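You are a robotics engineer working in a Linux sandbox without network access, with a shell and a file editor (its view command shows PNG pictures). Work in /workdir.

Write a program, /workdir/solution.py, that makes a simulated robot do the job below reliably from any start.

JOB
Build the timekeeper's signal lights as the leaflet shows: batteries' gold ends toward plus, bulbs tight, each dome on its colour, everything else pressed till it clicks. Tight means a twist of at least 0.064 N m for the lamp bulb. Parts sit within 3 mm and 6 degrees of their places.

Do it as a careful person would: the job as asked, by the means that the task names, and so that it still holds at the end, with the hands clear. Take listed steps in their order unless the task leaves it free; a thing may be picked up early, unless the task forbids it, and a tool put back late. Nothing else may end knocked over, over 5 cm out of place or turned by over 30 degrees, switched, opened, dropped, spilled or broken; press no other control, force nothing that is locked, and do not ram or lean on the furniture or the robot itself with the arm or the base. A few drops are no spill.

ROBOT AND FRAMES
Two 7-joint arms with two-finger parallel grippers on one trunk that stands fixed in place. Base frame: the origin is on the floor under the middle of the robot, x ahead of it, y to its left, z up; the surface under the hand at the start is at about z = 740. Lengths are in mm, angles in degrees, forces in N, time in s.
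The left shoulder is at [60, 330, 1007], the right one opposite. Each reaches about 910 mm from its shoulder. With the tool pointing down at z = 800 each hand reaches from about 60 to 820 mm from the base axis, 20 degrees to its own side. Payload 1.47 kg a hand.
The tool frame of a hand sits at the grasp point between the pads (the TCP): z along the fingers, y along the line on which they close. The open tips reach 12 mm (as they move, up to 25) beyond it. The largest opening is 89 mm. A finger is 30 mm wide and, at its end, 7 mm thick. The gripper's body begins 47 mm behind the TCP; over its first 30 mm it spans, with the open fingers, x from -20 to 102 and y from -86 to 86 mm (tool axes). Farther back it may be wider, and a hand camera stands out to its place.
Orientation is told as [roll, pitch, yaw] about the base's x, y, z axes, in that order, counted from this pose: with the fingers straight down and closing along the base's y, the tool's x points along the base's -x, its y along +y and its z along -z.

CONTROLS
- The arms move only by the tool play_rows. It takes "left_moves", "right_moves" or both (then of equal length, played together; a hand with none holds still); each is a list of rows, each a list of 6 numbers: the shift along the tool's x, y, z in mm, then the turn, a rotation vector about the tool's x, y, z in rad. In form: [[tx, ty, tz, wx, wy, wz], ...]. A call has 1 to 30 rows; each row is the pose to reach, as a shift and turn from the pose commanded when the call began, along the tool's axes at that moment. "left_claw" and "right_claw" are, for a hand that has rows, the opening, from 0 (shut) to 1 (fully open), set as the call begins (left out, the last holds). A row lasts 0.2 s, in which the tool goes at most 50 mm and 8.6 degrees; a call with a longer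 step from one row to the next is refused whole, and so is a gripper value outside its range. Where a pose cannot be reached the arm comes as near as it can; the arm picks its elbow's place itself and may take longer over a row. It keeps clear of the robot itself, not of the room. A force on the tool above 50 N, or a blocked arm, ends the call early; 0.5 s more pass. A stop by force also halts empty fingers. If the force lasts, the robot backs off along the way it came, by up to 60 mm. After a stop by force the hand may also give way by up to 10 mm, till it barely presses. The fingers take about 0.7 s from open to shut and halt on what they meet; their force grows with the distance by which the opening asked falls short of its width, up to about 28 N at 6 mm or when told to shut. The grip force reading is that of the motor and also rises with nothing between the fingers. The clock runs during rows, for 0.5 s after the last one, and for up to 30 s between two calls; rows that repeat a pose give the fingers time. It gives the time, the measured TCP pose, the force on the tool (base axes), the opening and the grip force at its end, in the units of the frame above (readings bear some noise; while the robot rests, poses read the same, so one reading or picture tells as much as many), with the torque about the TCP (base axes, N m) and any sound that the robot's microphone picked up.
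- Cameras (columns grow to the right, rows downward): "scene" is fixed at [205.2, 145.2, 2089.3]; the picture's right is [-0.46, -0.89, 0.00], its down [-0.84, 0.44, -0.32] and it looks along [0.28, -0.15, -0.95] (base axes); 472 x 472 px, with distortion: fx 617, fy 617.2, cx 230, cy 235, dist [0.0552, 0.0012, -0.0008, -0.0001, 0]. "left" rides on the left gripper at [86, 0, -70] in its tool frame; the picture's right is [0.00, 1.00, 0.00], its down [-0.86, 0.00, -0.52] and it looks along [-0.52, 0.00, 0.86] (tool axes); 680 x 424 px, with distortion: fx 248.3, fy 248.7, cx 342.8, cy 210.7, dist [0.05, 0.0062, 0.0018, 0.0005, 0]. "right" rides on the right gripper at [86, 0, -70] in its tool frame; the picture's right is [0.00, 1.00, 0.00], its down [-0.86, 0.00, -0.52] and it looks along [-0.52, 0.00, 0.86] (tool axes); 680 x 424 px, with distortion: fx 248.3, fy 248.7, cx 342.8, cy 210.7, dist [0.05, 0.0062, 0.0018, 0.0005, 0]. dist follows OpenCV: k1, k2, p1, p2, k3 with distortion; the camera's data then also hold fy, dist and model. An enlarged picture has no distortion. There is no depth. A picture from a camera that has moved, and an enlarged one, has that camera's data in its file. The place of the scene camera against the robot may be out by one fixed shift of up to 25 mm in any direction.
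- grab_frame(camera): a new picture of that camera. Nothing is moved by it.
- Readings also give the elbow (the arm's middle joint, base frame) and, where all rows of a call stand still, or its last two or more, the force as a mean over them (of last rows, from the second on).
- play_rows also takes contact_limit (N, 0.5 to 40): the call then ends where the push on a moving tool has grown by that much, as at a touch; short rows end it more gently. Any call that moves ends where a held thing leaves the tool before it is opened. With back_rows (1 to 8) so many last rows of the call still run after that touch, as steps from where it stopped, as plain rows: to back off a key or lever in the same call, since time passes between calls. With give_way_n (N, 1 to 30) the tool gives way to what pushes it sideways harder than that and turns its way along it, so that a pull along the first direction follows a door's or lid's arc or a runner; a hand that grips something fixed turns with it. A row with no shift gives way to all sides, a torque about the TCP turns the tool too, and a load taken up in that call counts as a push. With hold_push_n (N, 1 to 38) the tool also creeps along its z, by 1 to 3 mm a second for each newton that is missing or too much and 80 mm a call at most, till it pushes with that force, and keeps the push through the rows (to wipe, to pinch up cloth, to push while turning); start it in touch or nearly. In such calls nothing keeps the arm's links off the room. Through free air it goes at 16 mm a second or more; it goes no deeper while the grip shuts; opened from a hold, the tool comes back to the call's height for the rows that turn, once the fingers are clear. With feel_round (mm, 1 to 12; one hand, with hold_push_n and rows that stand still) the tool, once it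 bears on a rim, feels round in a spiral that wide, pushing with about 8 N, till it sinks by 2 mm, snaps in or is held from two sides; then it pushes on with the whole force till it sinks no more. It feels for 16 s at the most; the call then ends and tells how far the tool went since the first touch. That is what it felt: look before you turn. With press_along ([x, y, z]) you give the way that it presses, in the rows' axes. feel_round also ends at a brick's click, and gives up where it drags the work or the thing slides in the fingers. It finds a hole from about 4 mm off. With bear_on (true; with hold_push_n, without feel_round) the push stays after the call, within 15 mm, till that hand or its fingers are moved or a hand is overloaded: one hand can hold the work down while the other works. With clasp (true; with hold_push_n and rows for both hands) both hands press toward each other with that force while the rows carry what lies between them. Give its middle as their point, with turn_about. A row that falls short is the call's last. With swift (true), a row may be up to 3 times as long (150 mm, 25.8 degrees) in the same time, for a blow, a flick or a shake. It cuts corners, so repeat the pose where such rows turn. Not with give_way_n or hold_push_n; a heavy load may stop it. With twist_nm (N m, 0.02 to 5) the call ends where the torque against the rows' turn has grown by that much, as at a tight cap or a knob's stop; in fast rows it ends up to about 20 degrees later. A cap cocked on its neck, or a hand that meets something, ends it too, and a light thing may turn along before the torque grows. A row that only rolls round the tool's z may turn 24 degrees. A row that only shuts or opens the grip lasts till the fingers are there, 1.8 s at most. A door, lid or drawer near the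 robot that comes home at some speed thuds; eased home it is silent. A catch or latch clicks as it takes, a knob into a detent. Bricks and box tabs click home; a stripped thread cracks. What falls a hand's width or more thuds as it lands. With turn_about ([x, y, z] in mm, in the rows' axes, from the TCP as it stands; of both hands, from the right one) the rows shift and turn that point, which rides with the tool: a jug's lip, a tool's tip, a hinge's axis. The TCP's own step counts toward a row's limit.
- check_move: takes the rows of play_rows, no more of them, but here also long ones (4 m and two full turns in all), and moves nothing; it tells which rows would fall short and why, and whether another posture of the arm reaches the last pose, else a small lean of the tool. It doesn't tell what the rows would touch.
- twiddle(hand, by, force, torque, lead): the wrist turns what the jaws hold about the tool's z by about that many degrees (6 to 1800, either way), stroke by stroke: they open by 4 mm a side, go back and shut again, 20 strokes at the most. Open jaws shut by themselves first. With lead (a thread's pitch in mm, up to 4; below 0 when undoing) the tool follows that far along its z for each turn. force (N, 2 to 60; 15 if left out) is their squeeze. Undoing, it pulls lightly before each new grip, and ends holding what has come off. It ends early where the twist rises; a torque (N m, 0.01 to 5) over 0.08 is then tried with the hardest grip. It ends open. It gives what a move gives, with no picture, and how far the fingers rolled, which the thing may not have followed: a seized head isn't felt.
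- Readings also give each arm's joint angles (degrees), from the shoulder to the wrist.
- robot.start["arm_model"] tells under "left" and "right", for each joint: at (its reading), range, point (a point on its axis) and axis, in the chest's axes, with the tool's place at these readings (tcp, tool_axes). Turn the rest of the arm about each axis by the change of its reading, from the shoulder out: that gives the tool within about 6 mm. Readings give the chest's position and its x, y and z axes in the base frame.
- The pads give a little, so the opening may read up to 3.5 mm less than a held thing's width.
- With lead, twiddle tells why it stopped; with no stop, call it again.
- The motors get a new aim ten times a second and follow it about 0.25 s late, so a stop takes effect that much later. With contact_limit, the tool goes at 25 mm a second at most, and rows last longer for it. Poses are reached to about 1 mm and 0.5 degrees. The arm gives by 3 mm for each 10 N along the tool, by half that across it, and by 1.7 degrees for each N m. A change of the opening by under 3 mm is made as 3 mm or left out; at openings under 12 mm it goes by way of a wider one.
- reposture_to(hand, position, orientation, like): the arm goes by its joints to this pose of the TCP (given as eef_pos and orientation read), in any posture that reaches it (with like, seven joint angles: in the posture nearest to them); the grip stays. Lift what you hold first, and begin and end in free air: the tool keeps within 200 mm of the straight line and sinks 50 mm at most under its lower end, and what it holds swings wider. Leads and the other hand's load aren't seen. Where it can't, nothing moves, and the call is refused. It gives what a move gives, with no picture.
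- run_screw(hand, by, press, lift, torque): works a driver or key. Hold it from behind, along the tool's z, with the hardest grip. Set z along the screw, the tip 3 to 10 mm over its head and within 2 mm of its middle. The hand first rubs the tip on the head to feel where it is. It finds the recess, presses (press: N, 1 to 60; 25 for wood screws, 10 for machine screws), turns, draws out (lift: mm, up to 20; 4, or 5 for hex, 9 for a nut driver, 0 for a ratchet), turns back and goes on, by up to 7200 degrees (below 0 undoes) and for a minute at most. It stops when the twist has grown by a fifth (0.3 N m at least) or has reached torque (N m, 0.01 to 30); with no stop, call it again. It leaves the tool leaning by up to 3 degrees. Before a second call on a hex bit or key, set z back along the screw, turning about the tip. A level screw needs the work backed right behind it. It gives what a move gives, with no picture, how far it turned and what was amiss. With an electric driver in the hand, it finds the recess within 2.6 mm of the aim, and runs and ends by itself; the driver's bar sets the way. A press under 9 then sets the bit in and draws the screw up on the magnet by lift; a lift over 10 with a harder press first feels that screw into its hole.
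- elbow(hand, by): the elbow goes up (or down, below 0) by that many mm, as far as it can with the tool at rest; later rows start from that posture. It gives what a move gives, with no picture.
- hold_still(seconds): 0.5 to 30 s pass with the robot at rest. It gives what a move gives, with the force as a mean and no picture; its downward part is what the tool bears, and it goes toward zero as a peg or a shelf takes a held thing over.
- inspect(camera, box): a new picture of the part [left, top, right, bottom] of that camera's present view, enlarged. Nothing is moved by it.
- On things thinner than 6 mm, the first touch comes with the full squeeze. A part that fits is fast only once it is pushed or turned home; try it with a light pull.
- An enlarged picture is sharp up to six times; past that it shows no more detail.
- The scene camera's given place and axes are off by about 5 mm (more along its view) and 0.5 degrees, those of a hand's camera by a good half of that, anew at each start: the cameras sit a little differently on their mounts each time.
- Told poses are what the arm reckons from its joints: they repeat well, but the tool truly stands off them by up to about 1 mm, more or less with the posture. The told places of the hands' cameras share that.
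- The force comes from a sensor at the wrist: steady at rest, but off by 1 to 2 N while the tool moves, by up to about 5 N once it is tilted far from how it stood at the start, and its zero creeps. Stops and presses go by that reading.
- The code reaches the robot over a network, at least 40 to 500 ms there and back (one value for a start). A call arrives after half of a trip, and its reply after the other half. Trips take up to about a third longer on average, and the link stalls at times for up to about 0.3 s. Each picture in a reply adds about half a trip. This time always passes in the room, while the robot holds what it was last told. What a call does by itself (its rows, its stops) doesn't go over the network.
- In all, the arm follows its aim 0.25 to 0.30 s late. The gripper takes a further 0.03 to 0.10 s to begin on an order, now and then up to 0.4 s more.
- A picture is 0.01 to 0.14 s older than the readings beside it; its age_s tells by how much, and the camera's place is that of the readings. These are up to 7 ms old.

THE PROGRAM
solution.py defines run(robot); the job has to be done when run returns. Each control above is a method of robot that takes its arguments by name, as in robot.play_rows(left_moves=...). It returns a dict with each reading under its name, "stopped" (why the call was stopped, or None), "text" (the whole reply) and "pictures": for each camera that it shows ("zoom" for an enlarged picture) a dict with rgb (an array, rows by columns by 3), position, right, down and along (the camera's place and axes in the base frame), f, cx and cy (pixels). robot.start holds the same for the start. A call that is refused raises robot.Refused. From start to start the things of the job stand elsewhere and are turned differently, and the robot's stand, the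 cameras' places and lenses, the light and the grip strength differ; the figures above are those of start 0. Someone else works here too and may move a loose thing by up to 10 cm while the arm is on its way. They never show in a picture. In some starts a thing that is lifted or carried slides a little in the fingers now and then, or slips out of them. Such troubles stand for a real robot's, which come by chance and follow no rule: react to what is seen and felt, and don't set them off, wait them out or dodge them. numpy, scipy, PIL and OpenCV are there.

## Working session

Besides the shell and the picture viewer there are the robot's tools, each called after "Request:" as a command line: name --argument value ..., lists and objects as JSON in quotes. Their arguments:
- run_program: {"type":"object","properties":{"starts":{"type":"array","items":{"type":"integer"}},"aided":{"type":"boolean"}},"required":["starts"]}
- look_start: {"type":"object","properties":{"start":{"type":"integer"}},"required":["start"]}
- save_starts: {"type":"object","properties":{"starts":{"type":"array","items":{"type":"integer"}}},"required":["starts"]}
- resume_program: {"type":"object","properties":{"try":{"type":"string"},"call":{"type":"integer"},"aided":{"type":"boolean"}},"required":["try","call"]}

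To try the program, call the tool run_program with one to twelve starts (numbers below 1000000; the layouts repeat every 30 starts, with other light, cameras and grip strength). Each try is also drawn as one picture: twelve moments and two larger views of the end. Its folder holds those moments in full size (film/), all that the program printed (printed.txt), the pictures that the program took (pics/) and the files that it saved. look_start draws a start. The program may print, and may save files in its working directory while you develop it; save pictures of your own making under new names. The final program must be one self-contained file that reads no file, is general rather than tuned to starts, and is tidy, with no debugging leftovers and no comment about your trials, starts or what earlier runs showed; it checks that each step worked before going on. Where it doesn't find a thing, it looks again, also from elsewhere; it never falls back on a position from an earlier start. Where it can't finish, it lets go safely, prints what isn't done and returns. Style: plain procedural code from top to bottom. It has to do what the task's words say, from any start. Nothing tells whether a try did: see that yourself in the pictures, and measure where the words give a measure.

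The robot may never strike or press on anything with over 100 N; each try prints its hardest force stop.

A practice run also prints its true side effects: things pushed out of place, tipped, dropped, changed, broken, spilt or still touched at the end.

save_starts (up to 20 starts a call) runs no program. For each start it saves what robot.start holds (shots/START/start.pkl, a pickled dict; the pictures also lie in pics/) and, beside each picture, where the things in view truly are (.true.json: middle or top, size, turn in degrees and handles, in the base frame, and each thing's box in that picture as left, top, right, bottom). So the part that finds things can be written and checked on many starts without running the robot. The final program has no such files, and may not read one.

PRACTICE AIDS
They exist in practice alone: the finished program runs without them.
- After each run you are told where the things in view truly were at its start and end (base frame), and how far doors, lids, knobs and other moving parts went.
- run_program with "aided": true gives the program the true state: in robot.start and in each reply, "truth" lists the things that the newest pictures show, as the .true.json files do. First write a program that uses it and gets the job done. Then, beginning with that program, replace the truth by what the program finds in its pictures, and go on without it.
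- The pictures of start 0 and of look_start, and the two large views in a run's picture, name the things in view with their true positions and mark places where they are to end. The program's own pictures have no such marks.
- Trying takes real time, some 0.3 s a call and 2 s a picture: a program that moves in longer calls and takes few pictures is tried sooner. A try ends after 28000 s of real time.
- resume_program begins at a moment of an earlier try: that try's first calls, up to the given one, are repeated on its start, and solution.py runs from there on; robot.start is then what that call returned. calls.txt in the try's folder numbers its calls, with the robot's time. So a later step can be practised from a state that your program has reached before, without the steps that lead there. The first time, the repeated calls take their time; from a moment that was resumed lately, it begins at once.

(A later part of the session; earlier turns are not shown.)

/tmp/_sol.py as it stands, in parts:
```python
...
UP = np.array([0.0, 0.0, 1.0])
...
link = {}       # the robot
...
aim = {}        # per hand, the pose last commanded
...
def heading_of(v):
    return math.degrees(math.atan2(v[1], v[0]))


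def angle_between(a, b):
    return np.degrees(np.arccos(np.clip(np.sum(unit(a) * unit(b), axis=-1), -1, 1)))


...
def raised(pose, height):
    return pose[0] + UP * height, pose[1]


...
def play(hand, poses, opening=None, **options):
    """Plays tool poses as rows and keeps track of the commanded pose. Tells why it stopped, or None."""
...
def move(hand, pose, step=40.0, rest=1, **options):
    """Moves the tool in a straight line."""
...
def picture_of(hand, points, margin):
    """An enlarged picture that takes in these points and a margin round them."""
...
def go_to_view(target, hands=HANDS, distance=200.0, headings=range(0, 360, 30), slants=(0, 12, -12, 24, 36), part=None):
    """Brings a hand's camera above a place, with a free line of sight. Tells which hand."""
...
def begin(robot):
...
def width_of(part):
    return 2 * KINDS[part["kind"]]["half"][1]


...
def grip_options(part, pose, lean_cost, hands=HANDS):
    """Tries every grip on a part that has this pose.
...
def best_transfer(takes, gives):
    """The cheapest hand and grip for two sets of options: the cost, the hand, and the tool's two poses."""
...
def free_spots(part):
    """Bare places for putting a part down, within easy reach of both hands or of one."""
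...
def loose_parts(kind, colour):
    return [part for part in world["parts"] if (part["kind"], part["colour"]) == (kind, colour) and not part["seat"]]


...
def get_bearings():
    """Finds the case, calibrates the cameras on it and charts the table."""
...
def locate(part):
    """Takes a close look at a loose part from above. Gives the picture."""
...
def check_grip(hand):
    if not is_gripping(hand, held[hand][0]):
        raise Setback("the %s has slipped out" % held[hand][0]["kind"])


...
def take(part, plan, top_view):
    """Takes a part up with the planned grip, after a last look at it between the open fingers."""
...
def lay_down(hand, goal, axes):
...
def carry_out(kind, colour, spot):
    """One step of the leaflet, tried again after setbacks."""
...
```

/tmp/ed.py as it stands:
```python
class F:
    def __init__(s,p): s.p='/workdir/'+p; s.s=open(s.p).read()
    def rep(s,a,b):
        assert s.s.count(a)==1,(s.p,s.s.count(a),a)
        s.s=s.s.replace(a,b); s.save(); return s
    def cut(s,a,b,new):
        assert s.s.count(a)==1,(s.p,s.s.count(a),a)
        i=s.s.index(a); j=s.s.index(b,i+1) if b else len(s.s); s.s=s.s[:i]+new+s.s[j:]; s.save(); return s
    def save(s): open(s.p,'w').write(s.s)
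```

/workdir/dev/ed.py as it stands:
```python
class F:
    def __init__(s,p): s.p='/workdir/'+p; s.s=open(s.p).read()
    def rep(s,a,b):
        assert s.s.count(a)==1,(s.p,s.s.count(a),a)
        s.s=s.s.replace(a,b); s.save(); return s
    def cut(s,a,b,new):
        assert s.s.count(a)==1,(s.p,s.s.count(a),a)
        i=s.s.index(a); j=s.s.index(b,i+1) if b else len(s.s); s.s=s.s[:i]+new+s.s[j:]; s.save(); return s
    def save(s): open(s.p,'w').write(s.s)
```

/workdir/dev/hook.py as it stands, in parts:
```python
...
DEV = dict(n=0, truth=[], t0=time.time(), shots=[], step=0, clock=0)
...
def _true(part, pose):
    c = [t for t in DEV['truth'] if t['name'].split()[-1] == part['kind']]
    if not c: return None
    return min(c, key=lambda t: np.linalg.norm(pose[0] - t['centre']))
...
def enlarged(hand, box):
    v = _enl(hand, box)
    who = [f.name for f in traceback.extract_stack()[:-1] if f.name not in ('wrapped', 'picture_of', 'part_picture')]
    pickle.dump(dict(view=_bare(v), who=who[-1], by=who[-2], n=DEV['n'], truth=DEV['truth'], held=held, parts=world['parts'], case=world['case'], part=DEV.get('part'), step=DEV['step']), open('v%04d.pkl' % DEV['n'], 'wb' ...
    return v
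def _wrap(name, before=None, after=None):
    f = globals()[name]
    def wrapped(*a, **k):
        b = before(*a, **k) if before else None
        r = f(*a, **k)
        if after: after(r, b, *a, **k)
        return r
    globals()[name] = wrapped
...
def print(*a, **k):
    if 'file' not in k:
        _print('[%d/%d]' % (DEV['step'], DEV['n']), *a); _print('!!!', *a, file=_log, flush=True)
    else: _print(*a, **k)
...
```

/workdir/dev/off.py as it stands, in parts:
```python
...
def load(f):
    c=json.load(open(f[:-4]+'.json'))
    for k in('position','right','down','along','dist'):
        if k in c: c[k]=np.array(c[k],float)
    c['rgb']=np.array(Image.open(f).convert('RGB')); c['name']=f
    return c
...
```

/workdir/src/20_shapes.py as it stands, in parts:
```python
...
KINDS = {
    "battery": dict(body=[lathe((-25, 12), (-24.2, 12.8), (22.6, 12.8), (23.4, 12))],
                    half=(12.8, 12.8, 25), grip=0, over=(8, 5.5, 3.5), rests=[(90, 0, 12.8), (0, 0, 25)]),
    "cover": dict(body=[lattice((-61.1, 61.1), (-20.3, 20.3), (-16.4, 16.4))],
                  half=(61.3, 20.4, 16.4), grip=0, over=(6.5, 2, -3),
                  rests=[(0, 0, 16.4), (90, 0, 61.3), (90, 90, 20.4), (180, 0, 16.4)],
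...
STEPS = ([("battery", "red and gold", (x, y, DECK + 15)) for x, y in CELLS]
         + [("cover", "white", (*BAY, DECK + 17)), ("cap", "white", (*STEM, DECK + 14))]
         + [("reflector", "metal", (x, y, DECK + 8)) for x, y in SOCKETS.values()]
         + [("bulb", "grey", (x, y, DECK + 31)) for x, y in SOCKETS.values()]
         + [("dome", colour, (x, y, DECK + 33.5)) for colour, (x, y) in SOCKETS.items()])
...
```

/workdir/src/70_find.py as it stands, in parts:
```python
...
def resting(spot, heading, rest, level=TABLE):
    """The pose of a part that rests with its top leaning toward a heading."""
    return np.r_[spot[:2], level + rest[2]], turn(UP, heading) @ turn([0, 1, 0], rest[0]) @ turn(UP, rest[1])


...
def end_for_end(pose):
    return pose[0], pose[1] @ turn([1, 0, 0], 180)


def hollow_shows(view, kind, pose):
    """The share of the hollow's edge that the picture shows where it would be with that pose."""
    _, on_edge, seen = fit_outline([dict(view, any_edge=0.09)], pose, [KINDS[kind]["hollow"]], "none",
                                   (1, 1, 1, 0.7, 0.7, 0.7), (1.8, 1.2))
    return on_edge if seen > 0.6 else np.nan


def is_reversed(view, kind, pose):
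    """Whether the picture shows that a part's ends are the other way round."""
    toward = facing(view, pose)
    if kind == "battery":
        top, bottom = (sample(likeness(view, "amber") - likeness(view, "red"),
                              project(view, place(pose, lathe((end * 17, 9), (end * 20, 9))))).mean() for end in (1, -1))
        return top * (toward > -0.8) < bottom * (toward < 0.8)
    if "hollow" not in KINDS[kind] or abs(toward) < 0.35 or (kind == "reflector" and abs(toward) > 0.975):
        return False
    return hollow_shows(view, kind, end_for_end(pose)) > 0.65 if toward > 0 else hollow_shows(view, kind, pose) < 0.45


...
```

```bash
cd /workdir; cat > /tmp/e.py <<'E'
exec(open('/workdir/dev/ed.py').read())
F('src/70_find.py').rep('end_for_end(pose)) > 0.65 if toward > 0 else hollow_shows(view, kind, pose) < 0.45','end_for_end(pose)) > 0.42 + 0.3 * (kind == "cover") if toward > 0 else hollow_shows(view, kind, pose) < 0.22')
E
python3 /tmp/e.py
cat dev/lay.py | head -30
python3 - <<'E'
import pickle
print({s:[round(x) for x in pickle.load(open(f'/workdir/shots/{s}/start.pkl','rb'))['left_eef_pos']] for s in range(30)})
E
cat > dev/x_drop.py <<'E'

# drop injection: every part is let go once, 50 to 115 mm over where it lay
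def inject(probability, seed):
    rng, done = np.random.default_rng(seed), set()
    def after(r, b, part, plan, top_view):
        if DEV['step'] in done: return
        done.add(DEV['step'])
        if rng.random() > probability: return
        hand = plan['hand']; more = rng.choice([8, 15, 40, 65])
        move(hand, raised(aim[hand], more), step=12, rest=0)
        play(hand, [raised(aim[hand], 3 * k) for k in range(1, 5)], width_of(part) + 6)
        play(hand, [aim[hand]] * 3, 0)
        print('INJECTED drop of', part['kind'], 'from', 50 + more, 'at', part['pose'][0])
        check_grip(hand)
    _wrap('take', None, after)
E
cat > dev/x_multi.py <<'E'

def layout_of(robot):
    return min(range(30), key=lambda s: np.linalg.norm(np.subtract(pickle.load(open('/workdir/shots/%d/start.pkl' % s, 'rb'))['left_eef_pos'], robot.start['left_eef_pos'])))
def shoot(part):
    views = []
    h = heading_of(part['pose'][1][:, 2]) if abs(part['pose'][1][2, 2]) < 0.9 else 0
    for dist, headings, slants in ((380, range(0, 360, 30), (0, 12)), (200, (h - 20, h, h + 20), (24, 36)), (200, (h + 160, h + 180, h + 200), (24, 36)), (200, range(0, 360, 30), (0,))):
        try: hand = go_to_view(part['pose'][0], [link['working']], dist, headings, slants, part)
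        except Setback as e: print(e); continue
        views.append(picture_of(hand, part['pose'][0], 55 + max(KINDS[part['kind']]['half'])) if dist < 300 else enlarged(hand, [124, 0, 560, 272]))
    t = _true(part, part['pose'])
    print(part['kind'], 'believed', part['pose'][0], 'tilt %.0f' % angle_between(part['pose'][1][:, 2], UP), 'true', t and (t['centre'], t['tilt'], t['yaw']), 'h %.0f' % h)
    if t: part['pose'] = np.r_[t['centre'][:2], part['pose'][0][2]], part['pose'][1]
    return views[-1]
def x_cover(rests):
    global fit_part, is_reversed
    part = loose_parts('cover', 'white')[0]
    top = locate(part)
    keep = fit_part, is_reversed
    fit_part = lambda views, part, pose, freedom, **k: (pose, 1, 1)
    is_reversed = lambda *a: False
    for rest in rests:
        takes, best = grip_options(part, part['pose'], 0.3), dict(cost=np.inf)
        for spot in free_spots(part):
            for heading in range(0, 360, 45):
                goal = resting(spot, heading, rest)
                plan = best_transfer(takes, grip_options(part, goal, 0.3))
                if plan['cost'] < best['cost']: best = dict(plan, goal=goal)
        print(rest, 'cost', best['cost'], *([] if 'goal' not in best else [angle_between(best[k][1][:, 2], -UP) for k in ('take', 'give')]))
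        if 'goal' not in best: break
        take(part, best, top)
        lay_down(best['hand'], best['goal'], best['give'][1])
        top = shoot(part)
    fit_part, is_reversed = keep
_full = run
def run(robot):
    s = layout_of(robot); print('layout', s, os.getcwd())
    if s in DROPS:
        inject(1.0, s); return _full(robot)
    if s not in SPECIAL: return _full(robot)
    begin(robot); get_bearings()
    try: SPECIAL[s]()
    except Setback as e: print('SETBACK', e)
E
cat > /tmp/x.py <<'E'
def x_bulbs():
    for step in STEPS[7:10]: carry_out(*step)
def x_cov(rests):
    x_cover(rests); carry_out(*STEPS[2])
DROPS = (10, 11, 12, 14)
SPECIAL = {4: x_bulbs, 9: x_bulbs, 0: lambda: x_cov([(90, 0, 61.3), (180, 0, 16.4)]), 13: lambda: x_cov([(90, 0, 61.3)])}
E
dev/build.sh dev/hook.py dev/x_drop.py dev/x_multi.py /tmp/x.py
```

```text
import json,glob,math,numpy as np
def layout(s):
    L=[]
    for f in glob.glob(f'/workdir/shots/{s}/pics/*.true.json'):
        t=json.load(open(f)); t=t.get('things',t) if isinstance(t,dict) else t
        for x in t:
            if not any(y['name']==x['name'] and y['centre']==x['centre'] for y in L): L.append(x)
    return L
if __name__=='__main__':
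    for s in range(30):
        L=layout(s); o=[]
        c=[x for x in L if x['name']=='signal case'][0]
        hol=[x['centre'][:2] for x in L if x['name']=='bulb holder']; lf=[(x['centre'][:2],x['yaw']) for x in L if x['name']=='leaflet']; rs=[(x['centre'][:2],x['yaw']) for x in L if x['name']=='battery rest']
        n=0
        for x in L:
            if x['name'] in('signal case','bulb holder','battery rest','leaflet') or 'shirt' in x['name']: continue
            n+=1
            p=np.array(x['centre'][:2]); best=min(((np.linalg.norm(p-[60,y]),y) for y in(330,-330)))
            az=math.degrees(math.atan2(p[1]-best[1],p[0]-60))
            if best[0]>715 or x['tilt'] not in(0,76,90) or ('dome' in x['name'] and x['tilt']!=90): o.append('%s r%d rel%d t%d'%(x['name'].split()[-1],best[0],(x['yaw']-az+180)%360-180,x['tilt']))
        print(s,'n',n,'case',c['centre'][:2],c['yaw'],'hold',hol,'rest',rs,'leaf',lf,'|',', '.join(o))
{0: [444, 131, 1022], 1: [368, 133, 1077], 2: [400, 234, 1066], 3: [477, 260, 1005], 4: [432, 167, 1048], 5: [415, 207, 1033], 6: [466, 270, 1008], 7: [362, 148, 1082], 8: [497, 376, 1072], 9: [410, 215, 1052], 10: [414, 208, 1051], 11: [457, 318, 1046], 12: [430, 170, 1060], 13: [424, 184, 1076], 14: [383, 84, 1075], 15: [438, 151, 1054], 16: [368, 133, 1075], 17: [383, 84, 1075], 18: [423, 187, 1040], 19: [432, 167, 1031], 20: [393, 246, 1101], 21: [543, 358, 1024], 22: [446, 121, 1038], 23: [423, 187, 1055], 24: [437, 152, 1013], 25: [430, 169, 1069], 26: [438, 150, 1029], 27: [414, 207, 1034], 28: [354, 167, 1101], 29: [565, 320, 995]}
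```

Request:
run_program --starts '[0,4,9,13,10,11,12,14]' --aided true

```text
start 0: the program ran to its end; ended at 277 s after 154 calls; force stops 0; side effects: none; picture: runs/020_start0/film.png
truly, at the start (base frame, mm): signal case middle [583.0, -53.0, 769.0], turned -91.0 degrees; lamp reflector middle [682.0, -356.0, 748.0], turned 145.0 degrees; lamp reflector middle [415.0, -102.0, 748.0], turned 172.0 degrees; lamp reflector middle [744.0, -224.0, 748.0], turned 76.0 degrees; thick battery middle [440.0, -11.0, 753.0], turned 57.0 degrees; thick battery middle [358.0, 111.0, 753.0], turned -111.0 degrees; battery cover middle [731.0, 246.0, 756.0], turned -51.0 degrees; lamp bulb middle [418.0, -362.0, 752.0], turned -90.0 degrees; lamp bulb middle [539.0, -407.0, 752.0], turned 72.0 degrees; lamp bulb middle [590.0, -332.0, 752.0], turned -179.0 degrees; green dome middle [730.0, -93.0, 767.0], turned -145.0 degrees; amber dome middle [327.0, -171.0, 767.0], turned -44.0 degrees; red dome middle [585.0, 344.0, 767.0], turned 18.0 degrees; button cap middle [461.0, 251.0, 750.0], turned 151.0 degrees; battery rest middle [548.0, 128.0, 745.0], turned -90.0 degrees; bulb holder middle [583.0, -257.0, 750.0], turned -90.0 degrees
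truly, at the end (base frame, mm): signal case middle [583.0, -53.0, 769.0], turned -91.0 degrees; lamp reflector middle [682.0, -356.0, 748.0], turned 145.0 degrees; lamp reflector middle [415.0, -102.0, 748.0], turned 172.0 degrees; lamp reflector middle [744.0, -224.0, 748.0], turned 76.0 degrees; thick battery middle [440.0, -11.0, 753.0], turned 57.0 degrees; thick battery middle [358.0, 111.0, 753.0], turned -111.0 degrees; battery cover middle [539.0, -2.0, 795.0], turned -91.0 degrees; lamp bulb middle [418.0, -362.0, 752.0], turned -90.0 degrees; lamp bulb middle [539.0, -407.0, 752.0], turned 72.0 degrees; lamp bulb middle [590.0, -332.0, 752.0], turned -179.0 degrees; green dome middle [730.0, -93.0, 767.0], turned -145.0 degrees; amber dome middle [327.0, -171.0, 767.0], turned -44.0 degrees; red dome middle [585.0, 344.0, 767.0], turned 18.0 degrees; button cap middle [461.0, 251.0, 750.0], turned 151.0 degrees; battery rest middle [548.0, 128.0, 745.0], turned -90.0 degrees; bulb holder middle [583.0, -257.0, 750.0], turned -90.0 degrees
[0/0] layout 0 /workdir/runs/020_start0
[0/34] (90, 0, 61.3) cost 39.0598299179002 29.972205397641513 59.99999999999999
[0/64] cover believed [320.  260.  801.3] tilt 90 true ([320.0, 260.0, 801.0], 90, 135.0) h -45
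[0/64] (180, 0, 16.4) cost inf
[2/68] Setback: the cover is not where it was
[2/85] Setback: the cover is not where it was
[2/102] Setback: no loose cover is to be seen

start 4: the program ran to its end; ended at 402 s after 161 calls; force stops 0; side effects: none; picture: runs/020_start4/film.png
truly, at the start (base frame, mm): signal case middle [572.0, 19.0, 769.0], turned -92.0 degrees; lamp reflector middle [516.0, -323.0, 748.0], turned 139.0 degrees; lamp reflector middle [480.0, -239.0, 748.0], turned 176.0 degrees; lamp reflector middle [595.0, -341.0, 748.0], turned 66.0 degrees; thick battery middle [363.0, 184.0, 753.0], turned -115.0 degrees; thick battery middle [674.0, 282.0, 753.0], turned 2.0 degrees; battery cover middle [426.0, 422.0, 756.0], turned 147.0 degrees; lamp bulb middle [413.0, -69.0, 752.0], turned 118.0 degrees; lamp bulb middle [383.0, -4.0, 752.0], turned -21.0 degrees; lamp bulb middle [455.0, -97.0, 752.0], turned 94.0 degrees; green dome middle [716.0, 202.0, 767.0], turned 119.0 degrees; amber dome middle [765.0, -228.0, 767.0], turned 172.0 degrees; red dome middle [727.0, 11.0, 767.0], turned 115.0 degrees; button cap middle [358.0, 77.0, 750.0], turned 15.0 degrees; battery rest middle [548.0, 228.0, 745.0], turned -90.0 degrees; bulb holder middle [583.0, -157.0, 750.0], turned -90.0 degrees
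truly, at the end (base frame, mm): signal case middle [571.0, 18.0, 769.0], turned -92.0 degrees; lamp reflector middle [516.0, -323.0, 748.0], turned 139.0 degrees; lamp reflector middle [480.0, -239.0, 748.0], turned 176.0 degrees; lamp reflector middle [595.0, -341.0, 748.0], turned 66.0 degrees; thick battery middle [363.0, 184.0, 753.0], turned -115.0 degrees; thick battery middle [674.0, 282.0, 753.0], turned 2.0 degrees; battery cover middle [426.0, 422.0, 756.0], turned 147.0 degrees; lamp bulb middle [605.0, 17.0, 809.0], turned -134.0 degrees; lamp bulb middle [609.0, 99.0, 809.0], turned -124.0 degrees; lamp bulb middle [602.0, -65.0, 809.0], turned -65.0 degrees; green dome middle [716.0, 202.0, 767.0], turned 119.0 degrees; amber dome middle [765.0, -228.0, 767.0], turned 172.0 degrees; red dome middle [727.0, 11.0, 767.0], turned 115.0 degrees; button cap middle [358.0, 77.0, 750.0], turned 15.0 degrees; bulb holder middle [583.0, -157.0, 750.0], turned -90.0 degrees; leaflet middle [893.0, 57.0, 873.0], turned -91.0 degrees
[0/0] layout 4 /workdir/runs/020_start4

start 9: the program ran to its end; ended at 457 s after 167 calls; force stops 0; side effects: none; picture: runs/020_start9/film.png
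truly, at the start (base frame, mm): signal case middle [673.0, 83.0, 769.0], turned -90.0 degrees; lamp reflector middle [555.0, -49.0, 748.0], turned 83.0 degrees; lamp reflector middle [811.0, 21.0, 748.0], turned 80.0 degrees; lamp reflector middle [639.0, -276.0, 748.0], turned 150.0 degrees; thick battery middle [598.0, 473.0, 753.0], turned 123.0 degrees; thick battery middle [513.0, 249.0, 753.0], turned 161.0 degrees; battery cover middle [665.0, 378.0, 756.0], turned 20.0 degrees; lamp bulb middle [529.0, 141.0, 752.0], turned 145.0 degrees; lamp bulb middle [822.0, -78.0, 752.0], turned -68.0 degrees; lamp bulb middle [488.0, -157.0, 752.0], turned -157.0 degrees; green dome middle [454.0, 85.0, 767.0], turned 86.0 degrees; amber dome middle [751.0, -244.0, 767.0], turned 166.0 degrees; red dome middle [915.0, 339.0, 767.0], turned -174.0 degrees; button cap middle [752.0, 302.0, 750.0], turned -5.0 degrees; bulb holder middle [683.0, -107.0, 750.0], turned -90.0 degrees; battery rest middle [648.0, 278.0, 745.0], turned -90.0 degrees
truly, at the end (base frame, mm): signal case middle [673.0, 83.0, 769.0], turned -90.0 degrees; lamp reflector middle [555.0, -49.0, 748.0], turned 83.0 degrees; lamp reflector middle [811.0, 21.0, 748.0], turned 80.0 degrees; lamp reflector middle [639.0, -276.0, 748.0], turned 150.0 degrees; thick battery middle [598.0, 473.0, 753.0], turned 123.0 degrees; thick battery middle [513.0, 249.0, 753.0], turned 161.0 degrees; battery cover middle [665.0, 378.0, 756.0], turned 20.0 degrees; lamp bulb middle [706.0, 165.0, 809.0], turned 173.0 degrees; lamp bulb middle [707.0, 1.0, 809.0], turned -159.0 degrees; lamp bulb middle [707.0, 83.0, 809.0], turned -150.0 degrees; green dome middle [454.0, 85.0, 767.0], turned 86.0 degrees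; amber dome middle [751.0, -244.0, 767.0], turned 166.0 degrees; red dome middle [915.0, 339.0, 767.0], turned -174.0 degrees; button cap middle [752.0, 302.0, 750.0], turned -5.0 degrees; bulb holder middle [683.0, -107.0, 750.0], turned -90.0 degrees; leaflet middle [992.0, 83.0, 873.0], turned -90.0 degrees
[0/0] layout 9 /workdir/runs/020_start9

start 13: the program ran to its end; ended at 191 s after 102 calls; force stops 0; side effects: none; picture: runs/020_start13/film.png
truly, at the start (base frame, mm): signal case middle [623.0, -67.0, 769.0], turned -90.0 degrees; lamp reflector middle [478.0, -277.0, 748.0], turned 162.0 degrees; lamp reflector middle [393.0, -321.0, 748.0], turned -139.0 degrees; lamp reflector middle [763.0, -39.0, 748.0], turned -166.0 degrees; thick battery middle [431.0, 130.0, 753.0], turned -57.0 degrees; thick battery middle [740.0, 233.0, 753.0], turned -141.0 degrees; battery cover middle [463.0, 218.0, 756.0], turned 13.0 degrees; lamp bulb middle [764.0, -220.0, 752.0], turned -129.0 degrees; lamp bulb middle [444.0, -90.0, 752.0], turned 171.0 degrees; lamp bulb middle [666.0, -472.0, 752.0], turned 117.0 degrees; green dome middle [620.0, -353.0, 767.0], turned -26.0 degrees; amber dome middle [801.0, -371.0, 767.0], turned 25.0 degrees; red dome middle [721.0, 155.0, 767.0], turned -89.0 degrees; button cap middle [491.0, 48.0, 750.0], turned 179.0 degrees; bulb holder middle [633.0, -257.0, 750.0], turned -90.0 degrees; battery rest middle [598.0, 128.0, 745.0], turned -90.0 degrees
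truly, at the end (base frame, mm): signal case middle [623.0, -67.0, 769.0], turned -90.0 degrees; lamp reflector middle [478.0, -277.0, 748.0], turned 162.0 degrees; lamp reflector middle [393.0, -321.0, 748.0], turned -139.0 degrees; lamp reflector middle [763.0, -39.0, 748.0], turned -166.0 degrees; thick battery middle [431.0, 130.0, 753.0], turned -57.0 degrees; thick battery middle [740.0, 233.0, 753.0], turned -141.0 degrees; battery cover middle [579.0, -17.0, 795.0], turned 90.0 degrees; lamp bulb middle [764.0, -220.0, 752.0], turned -129.0 degrees; lamp bulb middle [444.0, -90.0, 752.0], turned 171.0 degrees; lamp bulb middle [666.0, -472.0, 752.0], turned 117.0 degrees; green dome middle [620.0, -353.0, 767.0], turned -26.0 degrees; amber dome middle [801.0, -371.0, 767.0], turned 25.0 degrees; red dome middle [721.0, 155.0, 767.0], turned -89.0 degrees; button cap middle [491.0, 48.0, 750.0], turned 179.0 degrees; battery rest middle [598.0, 128.0, 745.0], turned -90.0 degrees; bulb holder middle [633.0, -257.0, 750.0], turned -90.0 degrees
[0/0] layout 13 /workdir/runs/020_start13
[0/35] (90, 0, 61.3) cost 42.614557865888564 30.04016514337056 59.99999999999999
[0/68] cover believed [460.  380.  801.3] tilt 90 true ([460.0, 381.0, 801.0], 90, 90.0) h 90

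start 10: the program ran to its end; ended at 712 s after 356 calls; force stops 0; side effects: none; picture: runs/020_start10/film.png
truly, at the start (base frame, mm): signal case middle [590.0, 42.0, 769.0], turned -91.0 degrees; lamp reflector middle [788.0, -304.0, 748.0], turned 94.0 degrees; lamp reflector middle [552.0, -323.0, 748.0], turned -147.0 degrees; lamp reflector middle [727.0, -173.0, 748.0], turned 110.0 degrees; thick battery middle [409.0, 249.0, 753.0], turned -39.0 degrees; thick battery middle [412.0, 22.0, 753.0], turned 55.0 degrees; battery cover middle [628.0, 326.0, 756.0], turned -9.0 degrees; lamp bulb middle [421.0, -86.0, 752.0], turned 20.0 degrees; lamp bulb middle [439.0, -165.0, 752.0], turned 74.0 degrees; lamp bulb middle [603.0, -237.0, 752.0], turned 47.0 degrees; green dome middle [740.0, 11.0, 767.0], turned 13.0 degrees; amber dome middle [743.0, 154.0, 767.0], turned -94.0 degrees; red dome middle [370.0, 145.0, 767.0], turned 16.0 degrees; button cap middle [513.0, 338.0, 750.0], turned 145.0 degrees; battery rest middle [548.0, 228.0, 745.0], turned -90.0 degrees; bulb holder middle [583.0, -157.0, 750.0], turned -90.0 degrees
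truly, at the end (base frame, mm): signal case middle [590.0, 42.0, 769.0], turned -91.0 degrees; lamp reflector middle [788.0, -304.0, 748.0], turned 94.0 degrees; lamp reflector middle [552.0, -323.0, 748.0], turned -147.0 degrees; lamp reflector middle [727.0, -173.0, 748.0], turned 110.0 degrees; thick battery middle [546.0, 66.0, 793.0], turned -91.0 degrees; thick battery middle [547.0, 120.0, 793.0], turned -92.0 degrees; battery cover middle [651.0, 426.0, 801.0], turned 90.0 degrees; lamp bulb middle [421.0, -86.0, 752.0], turned 20.0 degrees; lamp bulb middle [439.0, -165.0, 752.0], turned 74.0 degrees; lamp bulb middle [603.0, -237.0, 752.0], turned 47.0 degrees; green dome middle [740.0, 11.0, 767.0], turned 13.0 degrees; amber dome middle [743.0, 154.0, 767.0], turned -94.0 degrees; red dome middle [370.0, 145.0, 767.0], turned 16.0 degrees; button cap middle [513.0, 338.0, 750.0], turned 145.0 degrees; blue club t-shirt middle [438.0, 734.0, 781.0], its own corners (two of the hem, then the upper outer ends) [[302.0, 778.0, 742.0], [438.0, 752.0, 741.0], [352.0, 657.0, 743.0], [368.0, 813.0, 741.0]], the middle of its top edge [578.0, 725.0, 749.0], 13% lying open
[0/0] layout 10 /workdir/runs/020_start10
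[0/50] INJECTED drop of battery from 65 at [411.8  21.5 753. ]
[0/50] Setback: the battery has slipped out
[1/110] INJECTED drop of battery from 58 at [409.4 249.  753. ]
[1/110] Setback: the battery has slipped out
[2/175]   [175] after ['heard: thud']
[2/176] INJECTED drop of cover from 115 at [628.  325.8 756. ]
[2/176] Setback: the cover has slipped out
[2/205] Setback: the fingers did not close on the cover
[2/231] Setback: the cover is not where it was
[2/250] Setback: no loose cover is to be seen
[2/266] Setback: no loose cover is to be seen
[2/282] Setback: no loose cover is to be seen
[2/300] Setback: no loose cover is to be seen
[2/317] Setback: no loose cover is to be seen
[2/334] Setback: no loose cover is to be seen
[2/352] Setback: no loose cover is to be seen
[2/352] Stopped: the cover could not be fitted
[2/352] Not done: cover, cap, reflector, reflector, reflector, bulb, bulb, bulb, dome, dome, dome
[2/354] end clock 712 real 635

start 11: the program ran to its end; ended at 1790 s after 898 calls; force stops 1, the hardest at 52 N; side effects: none; picture: runs/020_start11/film.png
truly, at the start (base frame, mm): signal case middle [638.0, 43.0, 769.0], turned -91.0 degrees; lamp reflector middle [615.0, -300.0, 748.0], turned 66.0 degrees; lamp reflector middle [709.0, -345.0, 748.0], turned -39.0 degrees; lamp reflector middle [791.0, -86.0, 748.0], turned 129.0 degrees; thick battery middle [544.0, 321.0, 753.0], turned 180.0 degrees; thick battery middle [791.0, 116.0, 753.0], turned 170.0 degrees; battery cover middle [761.0, 315.0, 756.0], turned -27.0 degrees; lamp bulb middle [490.0, -145.0, 752.0], turned 115.0 degrees; lamp bulb middle [382.0, -97.0, 752.0], turned -19.0 degrees; lamp bulb middle [501.0, 118.0, 752.0], turned -89.0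 degrees; green dome middle [782.0, -182.0, 767.0], turned 130.0 degrees; amber dome middle [400.0, 18.0, 767.0], turned 64.0 degrees; red dome middle [624.0, 436.0, 767.0], turned 161.0 degrees; button cap middle [470.0, 206.0, 750.0], turned 76.0 degrees; battery rest middle [609.0, 260.0, 745.0], turned -71.0 degrees; bulb holder middle [633.0, -157.0, 750.0], turned -90.0 degrees
truly, at the end (base frame, mm): signal case middle [637.0, 43.0, 769.0], turned -91.0 degrees; lamp reflector middle [670.0, -40.0, 786.0], turned -79.0 degrees; lamp reflector middle [674.0, 124.0, 786.0], turned 114.0 degrees; thick battery middle [594.0, 67.0, 793.0], turned -92.0 degrees; thick battery middle [595.0, 121.0, 793.0], turned -91.0 degrees; battery cover middle [595.0, 94.0, 795.0], turned 88.0 degrees; lamp bulb middle [671.0, 42.0, 809.0], turned 30.0 degrees; lamp bulb middle [669.0, -40.0, 809.0], turned 54.0 degrees; lamp bulb middle [673.0, 124.0, 809.0], turned -4.0 degrees; green dome middle [673.0, 124.0, 812.0], turned -12.0 degrees; amber dome middle [671.0, 42.0, 812.0], turned -72.0 degrees; red dome middle [669.0, -40.0, 812.0], turned -154.0 degrees; button cap middle [591.0, -31.0, 792.0], turned 117.0 degrees; blue club t-shirt middle [488.0, 734.0, 781.0], its own corners (two of the hem, then the upper outer ends) [[352.0, 778.0, 742.0], [488.0, 752.0, 741.0], [402.0, 657.0, 743.0], [418.0, 813.0, 741.0]], the middle of its top edge [628.0, 725.0, 749.0], 13% lying open
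[0/0] layout 11 /workdir/runs/020_start11
[0/49]   [49] after ['heard: thud']
[0/50] INJECTED drop of battery from 115 at [544.2 320.4 753.1]
[0/50] Setback: the battery has slipped out
[0/73] Setback: the battery is not between the fingers
[0/76] Setback: the battery is not where it was
[1/138] INJECTED drop of battery from 65 at [670.4 319.8 753.9]
[1/138] Setback: the battery has slipped out
[2/199] INJECTED drop of cover from 65 at [775.9 319.  756.1]
[2/199] Setback: the cover has slipped out
[2/245]   [245] press_home ['heard: snap', 'stopped in row 4 (left hand): the force on the tool passed its limit at 52 N (the readings are from after the ']
[3/260] INJECTED drop of cap from 58 at [470.8 206.1 749.5]
[3/260] Setback: the cap has slipped out
[4/321]   [321] after ['heard: thud']
[4/322] INJECTED drop of reflector from 90 at [ 615.2 -300.1  748.2]
[4/322] Setback: the reflector has slipped out
[5/381] INJECTED drop of reflector from 58 at [ 612.3 -354.9  748.4]
[5/381] Setback: the reflector has slipped out
[6/434]   [434] after ['heard: thud']
[6/435] INJECTED drop of reflector from 115 at [ 709.5 -345.6  748.2]
[6/435] Setback: the reflector has slipped out
[7/492] INJECTED drop of bulb from 65 at [501.8 117.5 751.9]
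[7/492] Setback: the bulb has slipped out
[8/565]   [565] after ['heard: thud']
[8/566] INJECTED drop of bulb from 115 at [ 489.8 -145.8  751.6]
[8/566] Setback: the bulb has slipped out
[9/637] INJECTED drop of bulb from 65 at [382.2 -96.8 751.6]
[9/637] Setback: the bulb has slipped out
[10/709] INJECTED drop of dome from 58 at [ 782.5 -182.   767.4]
[10/709] Setback: the dome has slipped out
[11/776] INJECTED drop of dome from 90 at [401.7  18.2 766.6]
[11/776] Setback: the dome has slipped out
[12/836]   [836] after ['heard: thud']
[12/837] INJECTED drop of dome from 115 at [623.4 436.1 766.8]
[12/837] Setback: the dome has slipped out
[12/897] end clock 1790 real 1871

start 12: the program ran to its end; ended at 1095 s after 633 calls; force stops 0; side effects: none; picture: runs/020_start12/film.png
truly, at the start (base frame, mm): signal case middle [573.0, -17.0, 769.0], turned -90.0 degrees; lamp reflector middle [741.0, -211.0, 748.0], turned 153.0 degrees; lamp reflector middle [527.0, -279.0, 748.0], turned 49.0 degrees; lamp reflector middle [606.0, -287.0, 748.0], turned 115.0 degrees; thick battery middle [401.0, 249.0, 753.0], turned 119.0 degrees; thick battery middle [479.0, 245.0, 753.0], turned 176.0 degrees; battery cover middle [679.0, 268.0, 756.0], turned 5.0 degrees; lamp bulb middle [502.0, -346.0, 752.0], turned 19.0 degrees; lamp bulb middle [392.0, 7.0, 752.0], turned 22.0 degrees; lamp bulb middle [738.0, -352.0, 752.0], turned 12.0 degrees; green dome middle [727.0, -98.0, 767.0], turned 23.0 degrees; amber dome middle [416.0, -228.0, 767.0], turned 30.0 degrees; red dome middle [708.0, 41.0, 767.0], turned 27.0 degrees; button cap middle [413.0, -78.0, 750.0], turned -54.0 degrees; bulb holder middle [583.0, -207.0, 750.0], turned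 -90.0 degrees; battery rest middle [548.0, 178.0, 745.0], turned -90.0 degrees
truly, at the end (base frame, mm): signal case middle [573.0, -17.0, 769.0], turned -90.0 degrees; lamp reflector middle [607.0, 64.0, 786.0], turned -73.0 degrees; lamp reflector middle [607.0, -17.0, 786.0], turned 157.0 degrees; lamp reflector middle [626.0, -286.0, 748.0], turned 124.0 degrees; thick battery middle [529.0, 60.0, 793.0], turned -89.0 degrees; thick battery middle [529.0, 5.0, 793.0], turned -90.0 degrees; battery cover middle [529.0, 33.0, 795.0], turned -90.0 degrees; lamp bulb middle [502.0, -346.0, 752.0], turned 19.0 degrees; lamp bulb middle [392.0, 7.0, 752.0], turned 22.0 degrees; lamp bulb middle [738.0, -352.0, 752.0], turned 12.0 degrees; green dome middle [727.0, -98.0, 767.0], turned 23.0 degrees; amber dome middle [416.0, -228.0, 767.0], turned 30.0 degrees; red dome middle [708.0, 41.0, 767.0], turned 27.0 degrees; button cap middle [529.0, -92.0, 792.0], turned 171.0 degrees; blue club t-shirt middle [438.0, 684.0, 781.0], its own corners (two of the hem, then the upper outer ends) [[302.0, 728.0, 742.0], [438.0, 702.0, 741.0], [352.0, 607.0, 743.0], [368.0, 763.0, 741.0]], the middle of its top edge [578.0, 675.0, 749.0], 13% lying open
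[0/0] layout 12 /workdir/runs/020_start12
[0/48]   [48] after ['heard: thud']
[0/49] INJECTED drop of battery from 115 at [479.3 244.4 752.7]
[0/49] Setback: the battery has slipped out
[1/110]   [110] after ['heard: thud']
[1/111] INJECTED drop of battery from 115 at [452.2 244.5 765.2]
[1/111] Setback: the battery has slipped out
[2/175]   [175] after ['heard: thud']
[2/176] INJECTED drop of cover from 90 at [679.2 267.9 755.6]
[2/176] Setback: the cover has slipped out
[3/239] INJECTED drop of cap from 65 at [414.  -78.6 749.3]
[3/239] Setback: the cap has slipped out
[4/303]   [303] after ['heard: thud']
[4/304] INJECTED drop of reflector from 90 at [ 605.7 -287.1  747.5]
[4/304] Setback: the reflector has slipped out
[5/360] INJECTED drop of reflector from 58 at [ 605.7 -288.   747.3]
[5/360] Setback: the reflector has slipped out
[6/404] Setback: the reflector is not where it was
[6/427] Setback: the reflector is not where it was
[6/454] Setback: the reflector is not where it was
[6/480] Setback: the reflector is not where it was
[6/507] Setback: the reflector is not where it was
[6/534] Setback: the reflector is not where it was
[6/555] Setback: the reflector is not where it was
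[6/581] Setback: the reflector is not where it was
[6/608] Setback: the reflector is not where it was
[6/631] Setback: the reflector is not where it was
[6/631] Stopped: the reflector could not be fitted
[6/631] Not done: reflector, bulb, bulb, bulb, dome, dome, dome
[6/633] end clock 1095 real 1149

start 14: the program ran to its end; ended at 1704 s after 905 calls; force stops 0; side effects: none; picture: runs/020_start14/film.png
truly, at the start (base frame, mm): signal case middle [584.0, -25.0, 769.0], turned -89.0 degrees; lamp reflector middle [718.0, -332.0, 748.0], turned -92.0 degrees; lamp reflector middle [737.0, -219.0, 748.0], turned 70.0 degrees; lamp reflector middle [541.0, -299.0, 748.0], turned 17.0 degrees; thick battery middle [434.0, 221.0, 753.0], turned 80.0 degrees; thick battery middle [711.0, 53.0, 753.0], turned 117.0 degrees; battery cover middle [758.0, 272.0, 756.0], turned 78.0 degrees; lamp bulb middle [619.0, -432.0, 752.0], turned -93.0 degrees; lamp bulb middle [316.0, -89.0, 752.0], turned 169.0 degrees; lamp bulb middle [447.0, -278.0, 752.0], turned -107.0 degrees; green dome middle [717.0, -20.0, 773.0], turned -176.0 degrees; amber dome middle [720.0, -135.0, 773.0], turned 172.0 degrees; red dome middle [437.0, 21.0, 767.0], turned 127.0 degrees; button cap middle [485.0, 273.0, 750.0], turned -176.0 degrees; bulb holder middle [583.0, -207.0, 750.0], turned -90.0 degrees; battery rest middle [548.0, 178.0, 745.0], turned -90.0 degrees
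truly, at the end (base frame, mm): signal case middle [584.0, -25.0, 769.0], turned -89.0 degrees; lamp reflector middle [618.0, -25.0, 786.0], turned -77.0 degrees; lamp reflector middle [616.0, 58.0, 786.0], turned 40.0 degrees; thick battery middle [540.0, -4.0, 793.0], turned -89.0 degrees; thick battery middle [539.0, 51.0, 793.0], turned -88.0 degrees; battery cover middle [539.0, 24.0, 795.0], turned -89.0 degrees; lamp bulb middle [620.0, -107.0, 809.0], turned 77.0 degrees; lamp bulb middle [618.0, -25.0, 809.0], turned 32.0 degrees; lamp bulb middle [616.0, 57.0, 809.0], turned -142.0 degrees; green dome middle [616.0, 57.0, 812.0], turned 67.0 degrees; amber dome middle [618.0, -25.0, 812.0], turned -62.0 degrees; red dome middle [620.0, -107.0, 812.0], turned -79.0 degrees; button cap middle [542.0, -101.0, 792.0], turned -131.0 degrees; blue club t-shirt middle [438.0, 684.0, 781.0], its own corners (two of the hem, then the upper outer ends) [[302.0, 728.0, 742.0], [438.0, 702.0, 741.0], [352.0, 607.0, 743.0], [368.0, 763.0, 741.0]], the middle of its top edge [578.0, 675.0, 749.0], 13% lying open
[0/0] layout 14 /workdir/runs/020_start14
[0/48]   [48] after ['heard: thud']
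[0/49] INJECTED drop of battery from 90 at [433.  220.5 752.6]
[0/49] Setback: the battery has slipped out
[1/113] INJECTED drop of battery from 65 at [432.2 219.5 765.5]
[1/113] Setback: the battery has slipped out
[2/171] INJECTED drop of cover from 65 at [756.8 272.2 756. ]
[2/171] Setback: the cover has slipped out
[3/232] INJECTED drop of cap from 90 at [485.5 271.8 749.3]
[3/232] Setback: the cap has slipped out
[4/318] INJECTED drop of reflector from 58 at [ 717.1 -331.7  748. ]
[4/318] Setback: the reflector has slipped out
[5/377]   [377] after ['heard: thud']
[5/378] INJECTED drop of reflector from 90 at [ 701.  -333.9  748.2]
[5/378] Setback: the reflector has slipped out
[6/433]   [433] after ['heard: thud']
[6/434] INJECTED drop of reflector from 115 at [ 738.  -218.2  748.2]
[6/434] Setback: the reflector has slipped out
[7/487] INJECTED drop of bulb from 90 at [315.1 -88.8 751.7]
[7/487] Setback: the bulb has slipped out
[8/557]   [557] after ['heard: thud']
[8/558] INJECTED drop of bulb from 90 at [ 619.1 -431.5  751.6]
[8/558] Setback: the bulb has slipped out
[9/624]   [624] after ['heard: thud']
[9/625] INJECTED drop of bulb from 90 at [ 657.2 -363.6  751.9]
[9/625] Setback: the bulb has slipped out
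[10/699] INJECTED drop of dome from 58 at [716.6 -20.2 773.6]
[10/699] Setback: the dome has slipped out
[11/792] INJECTED drop of dome from 58 at [ 722.  -138.3  773.4]
[11/792] Setback: the dome has slipped out
[12/852]   [852] after ['heard: thud']
[12/853] INJECTED drop of dome from 115 at [435.7  22.1 766.8]
[12/853] Setback: the dome has slipped out
[12/903] end clock 1704 real 1834
```

```bash
cd /workdir; sed -n '/^STEP 2/,$p' runs/020_start10/log.txt | grep -v "survey\|park" | cut -c1-260 | head -75
```

```text
STEP 2 cover white call 160 real 275
  #161 324s go_to_view/travel repo r [585.3 255.4 860.1] F[-0.5  0.5 -0.1] op 0.0   J42,52,7,69,3,28,-17
  #162 325s go_to_view/travel repo r [588.4 258.7 847.9] F[-0.7  0.4 -0.3] op 0.0   J42,54,7,67,3,28,-17
    fit locate cover d[ 0.   0.  -0.1] rot 0.1 edge 0.99 seen 1.00 est-true [-0.1  0.3  0.1] tilt 0
  PLAN cover [627.9 326.3 756.1] cost 8 left to_seat True lean 0/0 [547.   93.4 795. ]
  #164 328s take/set_opening play l [ 230.   619.9 1029.9] F[-0.5  0.5 -0.3] op 61.2   J-60,-27,0,132,0,75,0
  #167 335s take/travel repo l [627.8 324.8 859.7] F[-0.6 -0.3 -0.3] op 61.2   J0,25,0,101,0,53,-8
  #168 336s take/travel repo l [628.6 326.2 823.6] F[-0.6  0.1  0. ] op 61.2   J0,28,0,103,0,48,-8
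    fit take cover d[-0.  -0.1 -0. ] rot 0.5 edge 0.84 seen 1.00 est-true [-0.1  0.2  0.1] tilt 0
    fit take cover d[ 0.1 -0.3 -0.1] rot 0.0 edge 0.85 seen 1.00 est-true [ 0.  -0.2 -0. ] tilt 0
  #170 338s bring/take play l [627.9 325.3 813.2] F[-0.3  0.3 -0.1] op 55.2   J0,29,0,104,0,46,-7
  #171 341s bring/take play l [627.6 325.5 773.1] F[-0.2  0.4  0. ] op 55.2 {'contact_limit': 6}  J0,33,0,104,0,41,-7
  #172 343s bring/take play l [627.6 325.5 773.2] F[-0.3  0.5  0. ] op 40.7   J0,33,0,104,0,41,-7
  #173 345s bring/take play l [628.1 325.6 823.9] F[-0.3  0.4 -0.9] op 40.7   J0,28,0,103,0,48,-7
  #174 347s bring/after play l [628.1 325.8 888.1] F[ 0.  -0.1 -0.7] op 40.7   J0,23,0,99,0,57,-7
  #175 348s bring/after play l [627.8 325.5 899.7] F[-0.4  0.4 -0.3] op 46.9  ['heard: thud'] J0,22,0,99,0,58,-7
!!!   [175] after ['heard: thud']
  #176 350s bring/after play l [627.9 325.4 899.8] F[-0.2  0.3 -0.2] op 0.0   J0,22,0,99,0,58,-7
!!! INJECTED drop of cover from 115 at [628.  325.8 756. ]
!!! Setback: the cover has slipped out
  #177 351s <module>/recover play l [627.9 325.9 910.1] F[-0.7  0.2 -0.5] op 0.0   J0,21,0,98,0,60,-7
    case ok=True d[ 0.5 -0.1] dyaw 0.52 [0.1 0.8]
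  CHART [('ref', [553.0, -322.0], np.float64(0.96)), ('dom', [740.0, 12.0], np.float64(0.98)), ('ref', [729.0, -173.0], np.float64(0.99)), ('bul', [421.0, -84.0], np.float64(0.75)), ('cap', [513.0, 339.0], np.float64(0.87)), ('ref', [789.0, -303.0], np.float64
  #194 386s go_to_view/travel repo l [584.7 178.9 860. ] F[-0.6  0.3 -0.4] op 0.0   J43,24,-14,110,-46,55,121
  #195 387s go_to_view/travel repo l [585.5 179.8 832.9] F[-0.1  0.3  0. ] op 0.0   J43,27,-15,111,-47,53,123
  #197 389s go_to_view/travel repo l [585.1 179.7 859.8] F[-0.4  0.4 -0.3] op 0.0   J43,24,-14,110,-46,55,120
  #198 390s go_to_view/travel repo l [602.8 209.5 862.4] F[-0.1 -0.1 -0.1] op 0.0   J24,21,-6,109,-22,47,93
    fit locate cover d[-0.3  0.9 -0. ] rot 0.0 edge 0.51 seen 1.00 est-true [ 1.4  2.4 -4.6] tilt 165
  PLAN cover [632.4 260.4 756.4] cost 22 left to_seat True lean 0/0 [547.   92.9 795. ]
  #200 393s take/set_opening play l [602.5 209.1 862.2] F[-0.5  0.1 -0.3] op 61.2   J24,21,-6,109,-22,47,93
  #201 396s take/travel repo l [632.2 260.1 833.1] F[-0.2  0.2 -0.1] op 61.2   J7,28,0,101,0,50,-20
    fit take cover d[-0.7  0.4 -0.2] rot 0.2 edge 0.49 seen 1.00 est-true [ 0.8  2.8 -4.8] tilt 165
    fit take cover d[ 0.  -0.1 -0. ] rot 0.0 edge 0.53 seen 1.00 est-true [ 0.8  2.7 -4.8] tilt 165
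  #203 398s bring/take play l [632.1 260.5 823.3] F[-0.4  0.2 -0.1] op 55.2   J7,29,0,101,0,49,-19
  #204 401s bring/take play l [631.7 260.7 782.4] F[-0.3  0.3  0.1] op 55.2 {'contact_limit': 6}  J7,33,0,102,0,44,-19
  #205 403s bring/take play l [631.8 260.6 782.8] F[-0.3  0.4  0.1] op 44.9   J7,33,0,102,0,44,-19
!!! Setback: the fingers did not close on the cover
  #206 405s recover/set_opening play l [631.8 260.6 782.8] F[-0.3  0.3  0.1] op 57.2   J7,33,0,102,0,44,-19
  #207 408s <module>/recover play l [631.9 260.7 900.3] F[-0.5  0.1 -0.2] op 57.2   J6,23,0,96,0,59,-19
  #208 411s go_to_view/travel repo l [631.5 318.6 861.5] F[-0.4  0.5  0. ] op 57.2   J-11,27,7,100,18,56,-105
    fit locate cover d[-0.  0.  0.] rot 0.0 edge 0.54 seen 1.00 est-true [ 0.7  1.  -3.5] tilt 171
  PLAN cover [631.7 260.  756.5] cost 143 left to_seat False lean 30/60 [650.  430.  801.3]
  #210 417s take/set_opening play l [632.  319.3 861.6] F[-0.2  0.5 -0.1] op 61.2   J-11,27,7,99,18,56,-105
  #211 423s take/travel repo l [641.5 254.8 860.4] F[-0.4 -0.2  0.1] op 61.2   J14,63,-8,35,-2,109,160
  #212 424s take/travel repo l [640.9 255.  825.3] F[-0.1  0.2 -0.2] op 61.2   J12,63,-2,41,-6,103,162
    fit take cover d[0.3 0.3 0.7] rot 0.1 edge 0.56 seen 1.00 est-true [ 1.   1.2 -2.8] tilt 171
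    fit take cover d[0.  0.3 0. ] rot 0.0 edge 0.60 seen 1.00 est-true [ 1.   1.5 -2.8] tilt 171
  #214 426s bring/take play l [641.8 255.7 816.3] F[-0.7  0.1 -0.6] op 55.2   J12,64,-3,41,-5,102,163
  #215 429s bring/take play l [641.7 255.6 775.9] F[-0.3 -0.1  0.1] op 55.2 {'contact_limit': 6}  J12,66,-3,44,-5,98,163
  #216 431s bring/take play l [642.  255.4 776.6] F[0.4 0.  2.6] op 40.7   J12,67,-3,43,-5,98,163
  #217 433s bring/take play l [641.8 255.5 826.3] F[-0.5  0.  -0.2] op 40.7   J12,64,-3,40,-5,104,162
  #218 436s lay_down/travel repo l [ 621.9  374.  1048.3] F[-0.5  0.2 -0.5] op 40.7   J7,61,-86,26,77,134,140
  #218+ reposture_to REFUSED it found no way there; nothing moved {'hand': 'left', 'position': [649.980270719582, 410.63094518560297, 1050.0342946366131], 'orientation': [-0.1223473546993428, -59.847674121721795, 89.97774162991621], 'like': [29.565559375770665
  #218+ reposture_to REFUSED it found no way there; nothing moved {'hand': 'left', 'position': [584.4393781045334, 486.1822063039864, 1042.5919454376285], 'orientation': [-24.420378891163917, 0.16904511667526895, -114.60132108844421], 'like': [18.2266510759564
  #219 439s lay_down/travel repo l [ 611.5  442.9 1060. ] F[-0.1  0.  -0.3] op 40.7   J12,53,-72,40,47,122,88
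  #220 441s lay_down/travel repo l [ 584.3  486.  1042.2] F[-0.4 -0.6 -0.6] op 40.7   J17,45,-56,53,16,110,35
  #221 444s lay_down/travel repo l [ 649.7  410.  1049.8] F[-0.8 -0.4 -0.3] op 40.7   J30,29,-24,82,-47,84,-70
  #222 446s lay_down/travel repo l [650.  410.3 852.1] F[-0.4 -0.2 -0.7] op 40.7   J25,43,-18,90,-49,70,-52
    fit fit_in_hand cover d[1.  0.9 0.7] rot 0.3 edge 0.60 seen 1.00 est-true [-0.8  3.7 -0.4] tilt 92
    fit fit_in_hand cover d[-1.8  1.  -1.6] rot 0.7 edge 0.64 seen 1.00 est-true [-0.9  4.1 -0.7] tilt 92
    fit fit_in_hand cover d[ 0.3  1.3 -0. ] rot 0.2 edge 0.42 seen 1.00 est-true [-1.1  5.2 -7.2] tilt 92
    fit fit_in_hand cover d[-0.4  1.6  0.1] rot 0.2 edge 0.49 seen 1.00 est-true [ -1.4   6.8 -11.6] tilt 92
    fit fit_in_hand cover d[ 1.   0.5 -0.6] rot 0.5 edge 0.66 seen 0.84 est-true [-0.3  1.7  4.2] tilt 92
    fit fit_in_hand cover d[1.1 1.1 2. ] rot 7.3 edge 0.74 seen 1.00 est-true [-1.   4.8 -1.1] tilt 92
    fit fit_in_hand cover d[ 1.4  0.5 -1.6] rot 7.3 edge 0.71 seen 0.93 est-true [-0.3  1.6  0.4] tilt 92
    fit fit_in_hand cover d[ 0.1 -0.4  0.1] rot 3.2 edge 0.34 seen 0.82 est-true [0.5 3.7 0.7] tilt 92
    fit fit_in_hand cover d[2.7 0.3 1.1] rot 5.0 edge 0.41 seen 1.00 est-true [-0.1  3.3 -2. ] tilt 92
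    fit fit_in_hand cover d[-3.2  1.2 -1.6] rot 8.2 edge 0.75 seen 1.00 est-true [-1.   5.2 -1.5] tilt 92
    fit fit_in_hand cover d[ 0.6  1.1 -0.4] rot 5.3 edge 0.47 seen 1.00 est-true [-0.9  4.3 -5.4] tilt 92
  #224 448s bring/lay_down play l [650.1 412.5 819.2] F[ 0.1 -0.3 -0.4] op 40.7   J24,47,-18,89,-49,69,-50
  #225 451s bring/lay_down play l [650.4 412.3 813.2] F[-0.6 -0.2  0.4] op 40.7 {'contact_limit': 4} ['stopped in row 8 (left hand): the force on the tool changed by as much as was asked; the commanded pose now li'] J24,48,-18,89,-49,68,-50
  #226 452s lay_down/let_go play l [650.4 412.3 813.2] F[-0.6 -0.2  0. ] op 54.8   J24,48,-18,89,-49,68,-50
  #227 454s lay_down/let_go play l [650.4 412.4 858.8] F[-0.2 -0.4  0. ] op 54.8   J25,43,-18,90,-49,71,-53
  #228 457s go_to_view/travel repo l [650.9 412.4 949.8] F[-0.4 -0.3 -0.2] op 54.8   J26,35,-19,88,-50,77,-60
  #229 461s go_to_view/travel repo l [650.5 320.6 948.7] F[-0.5 -0.5 -0.4] op 54.8   J34,38,-21,81,-39,83,117
```

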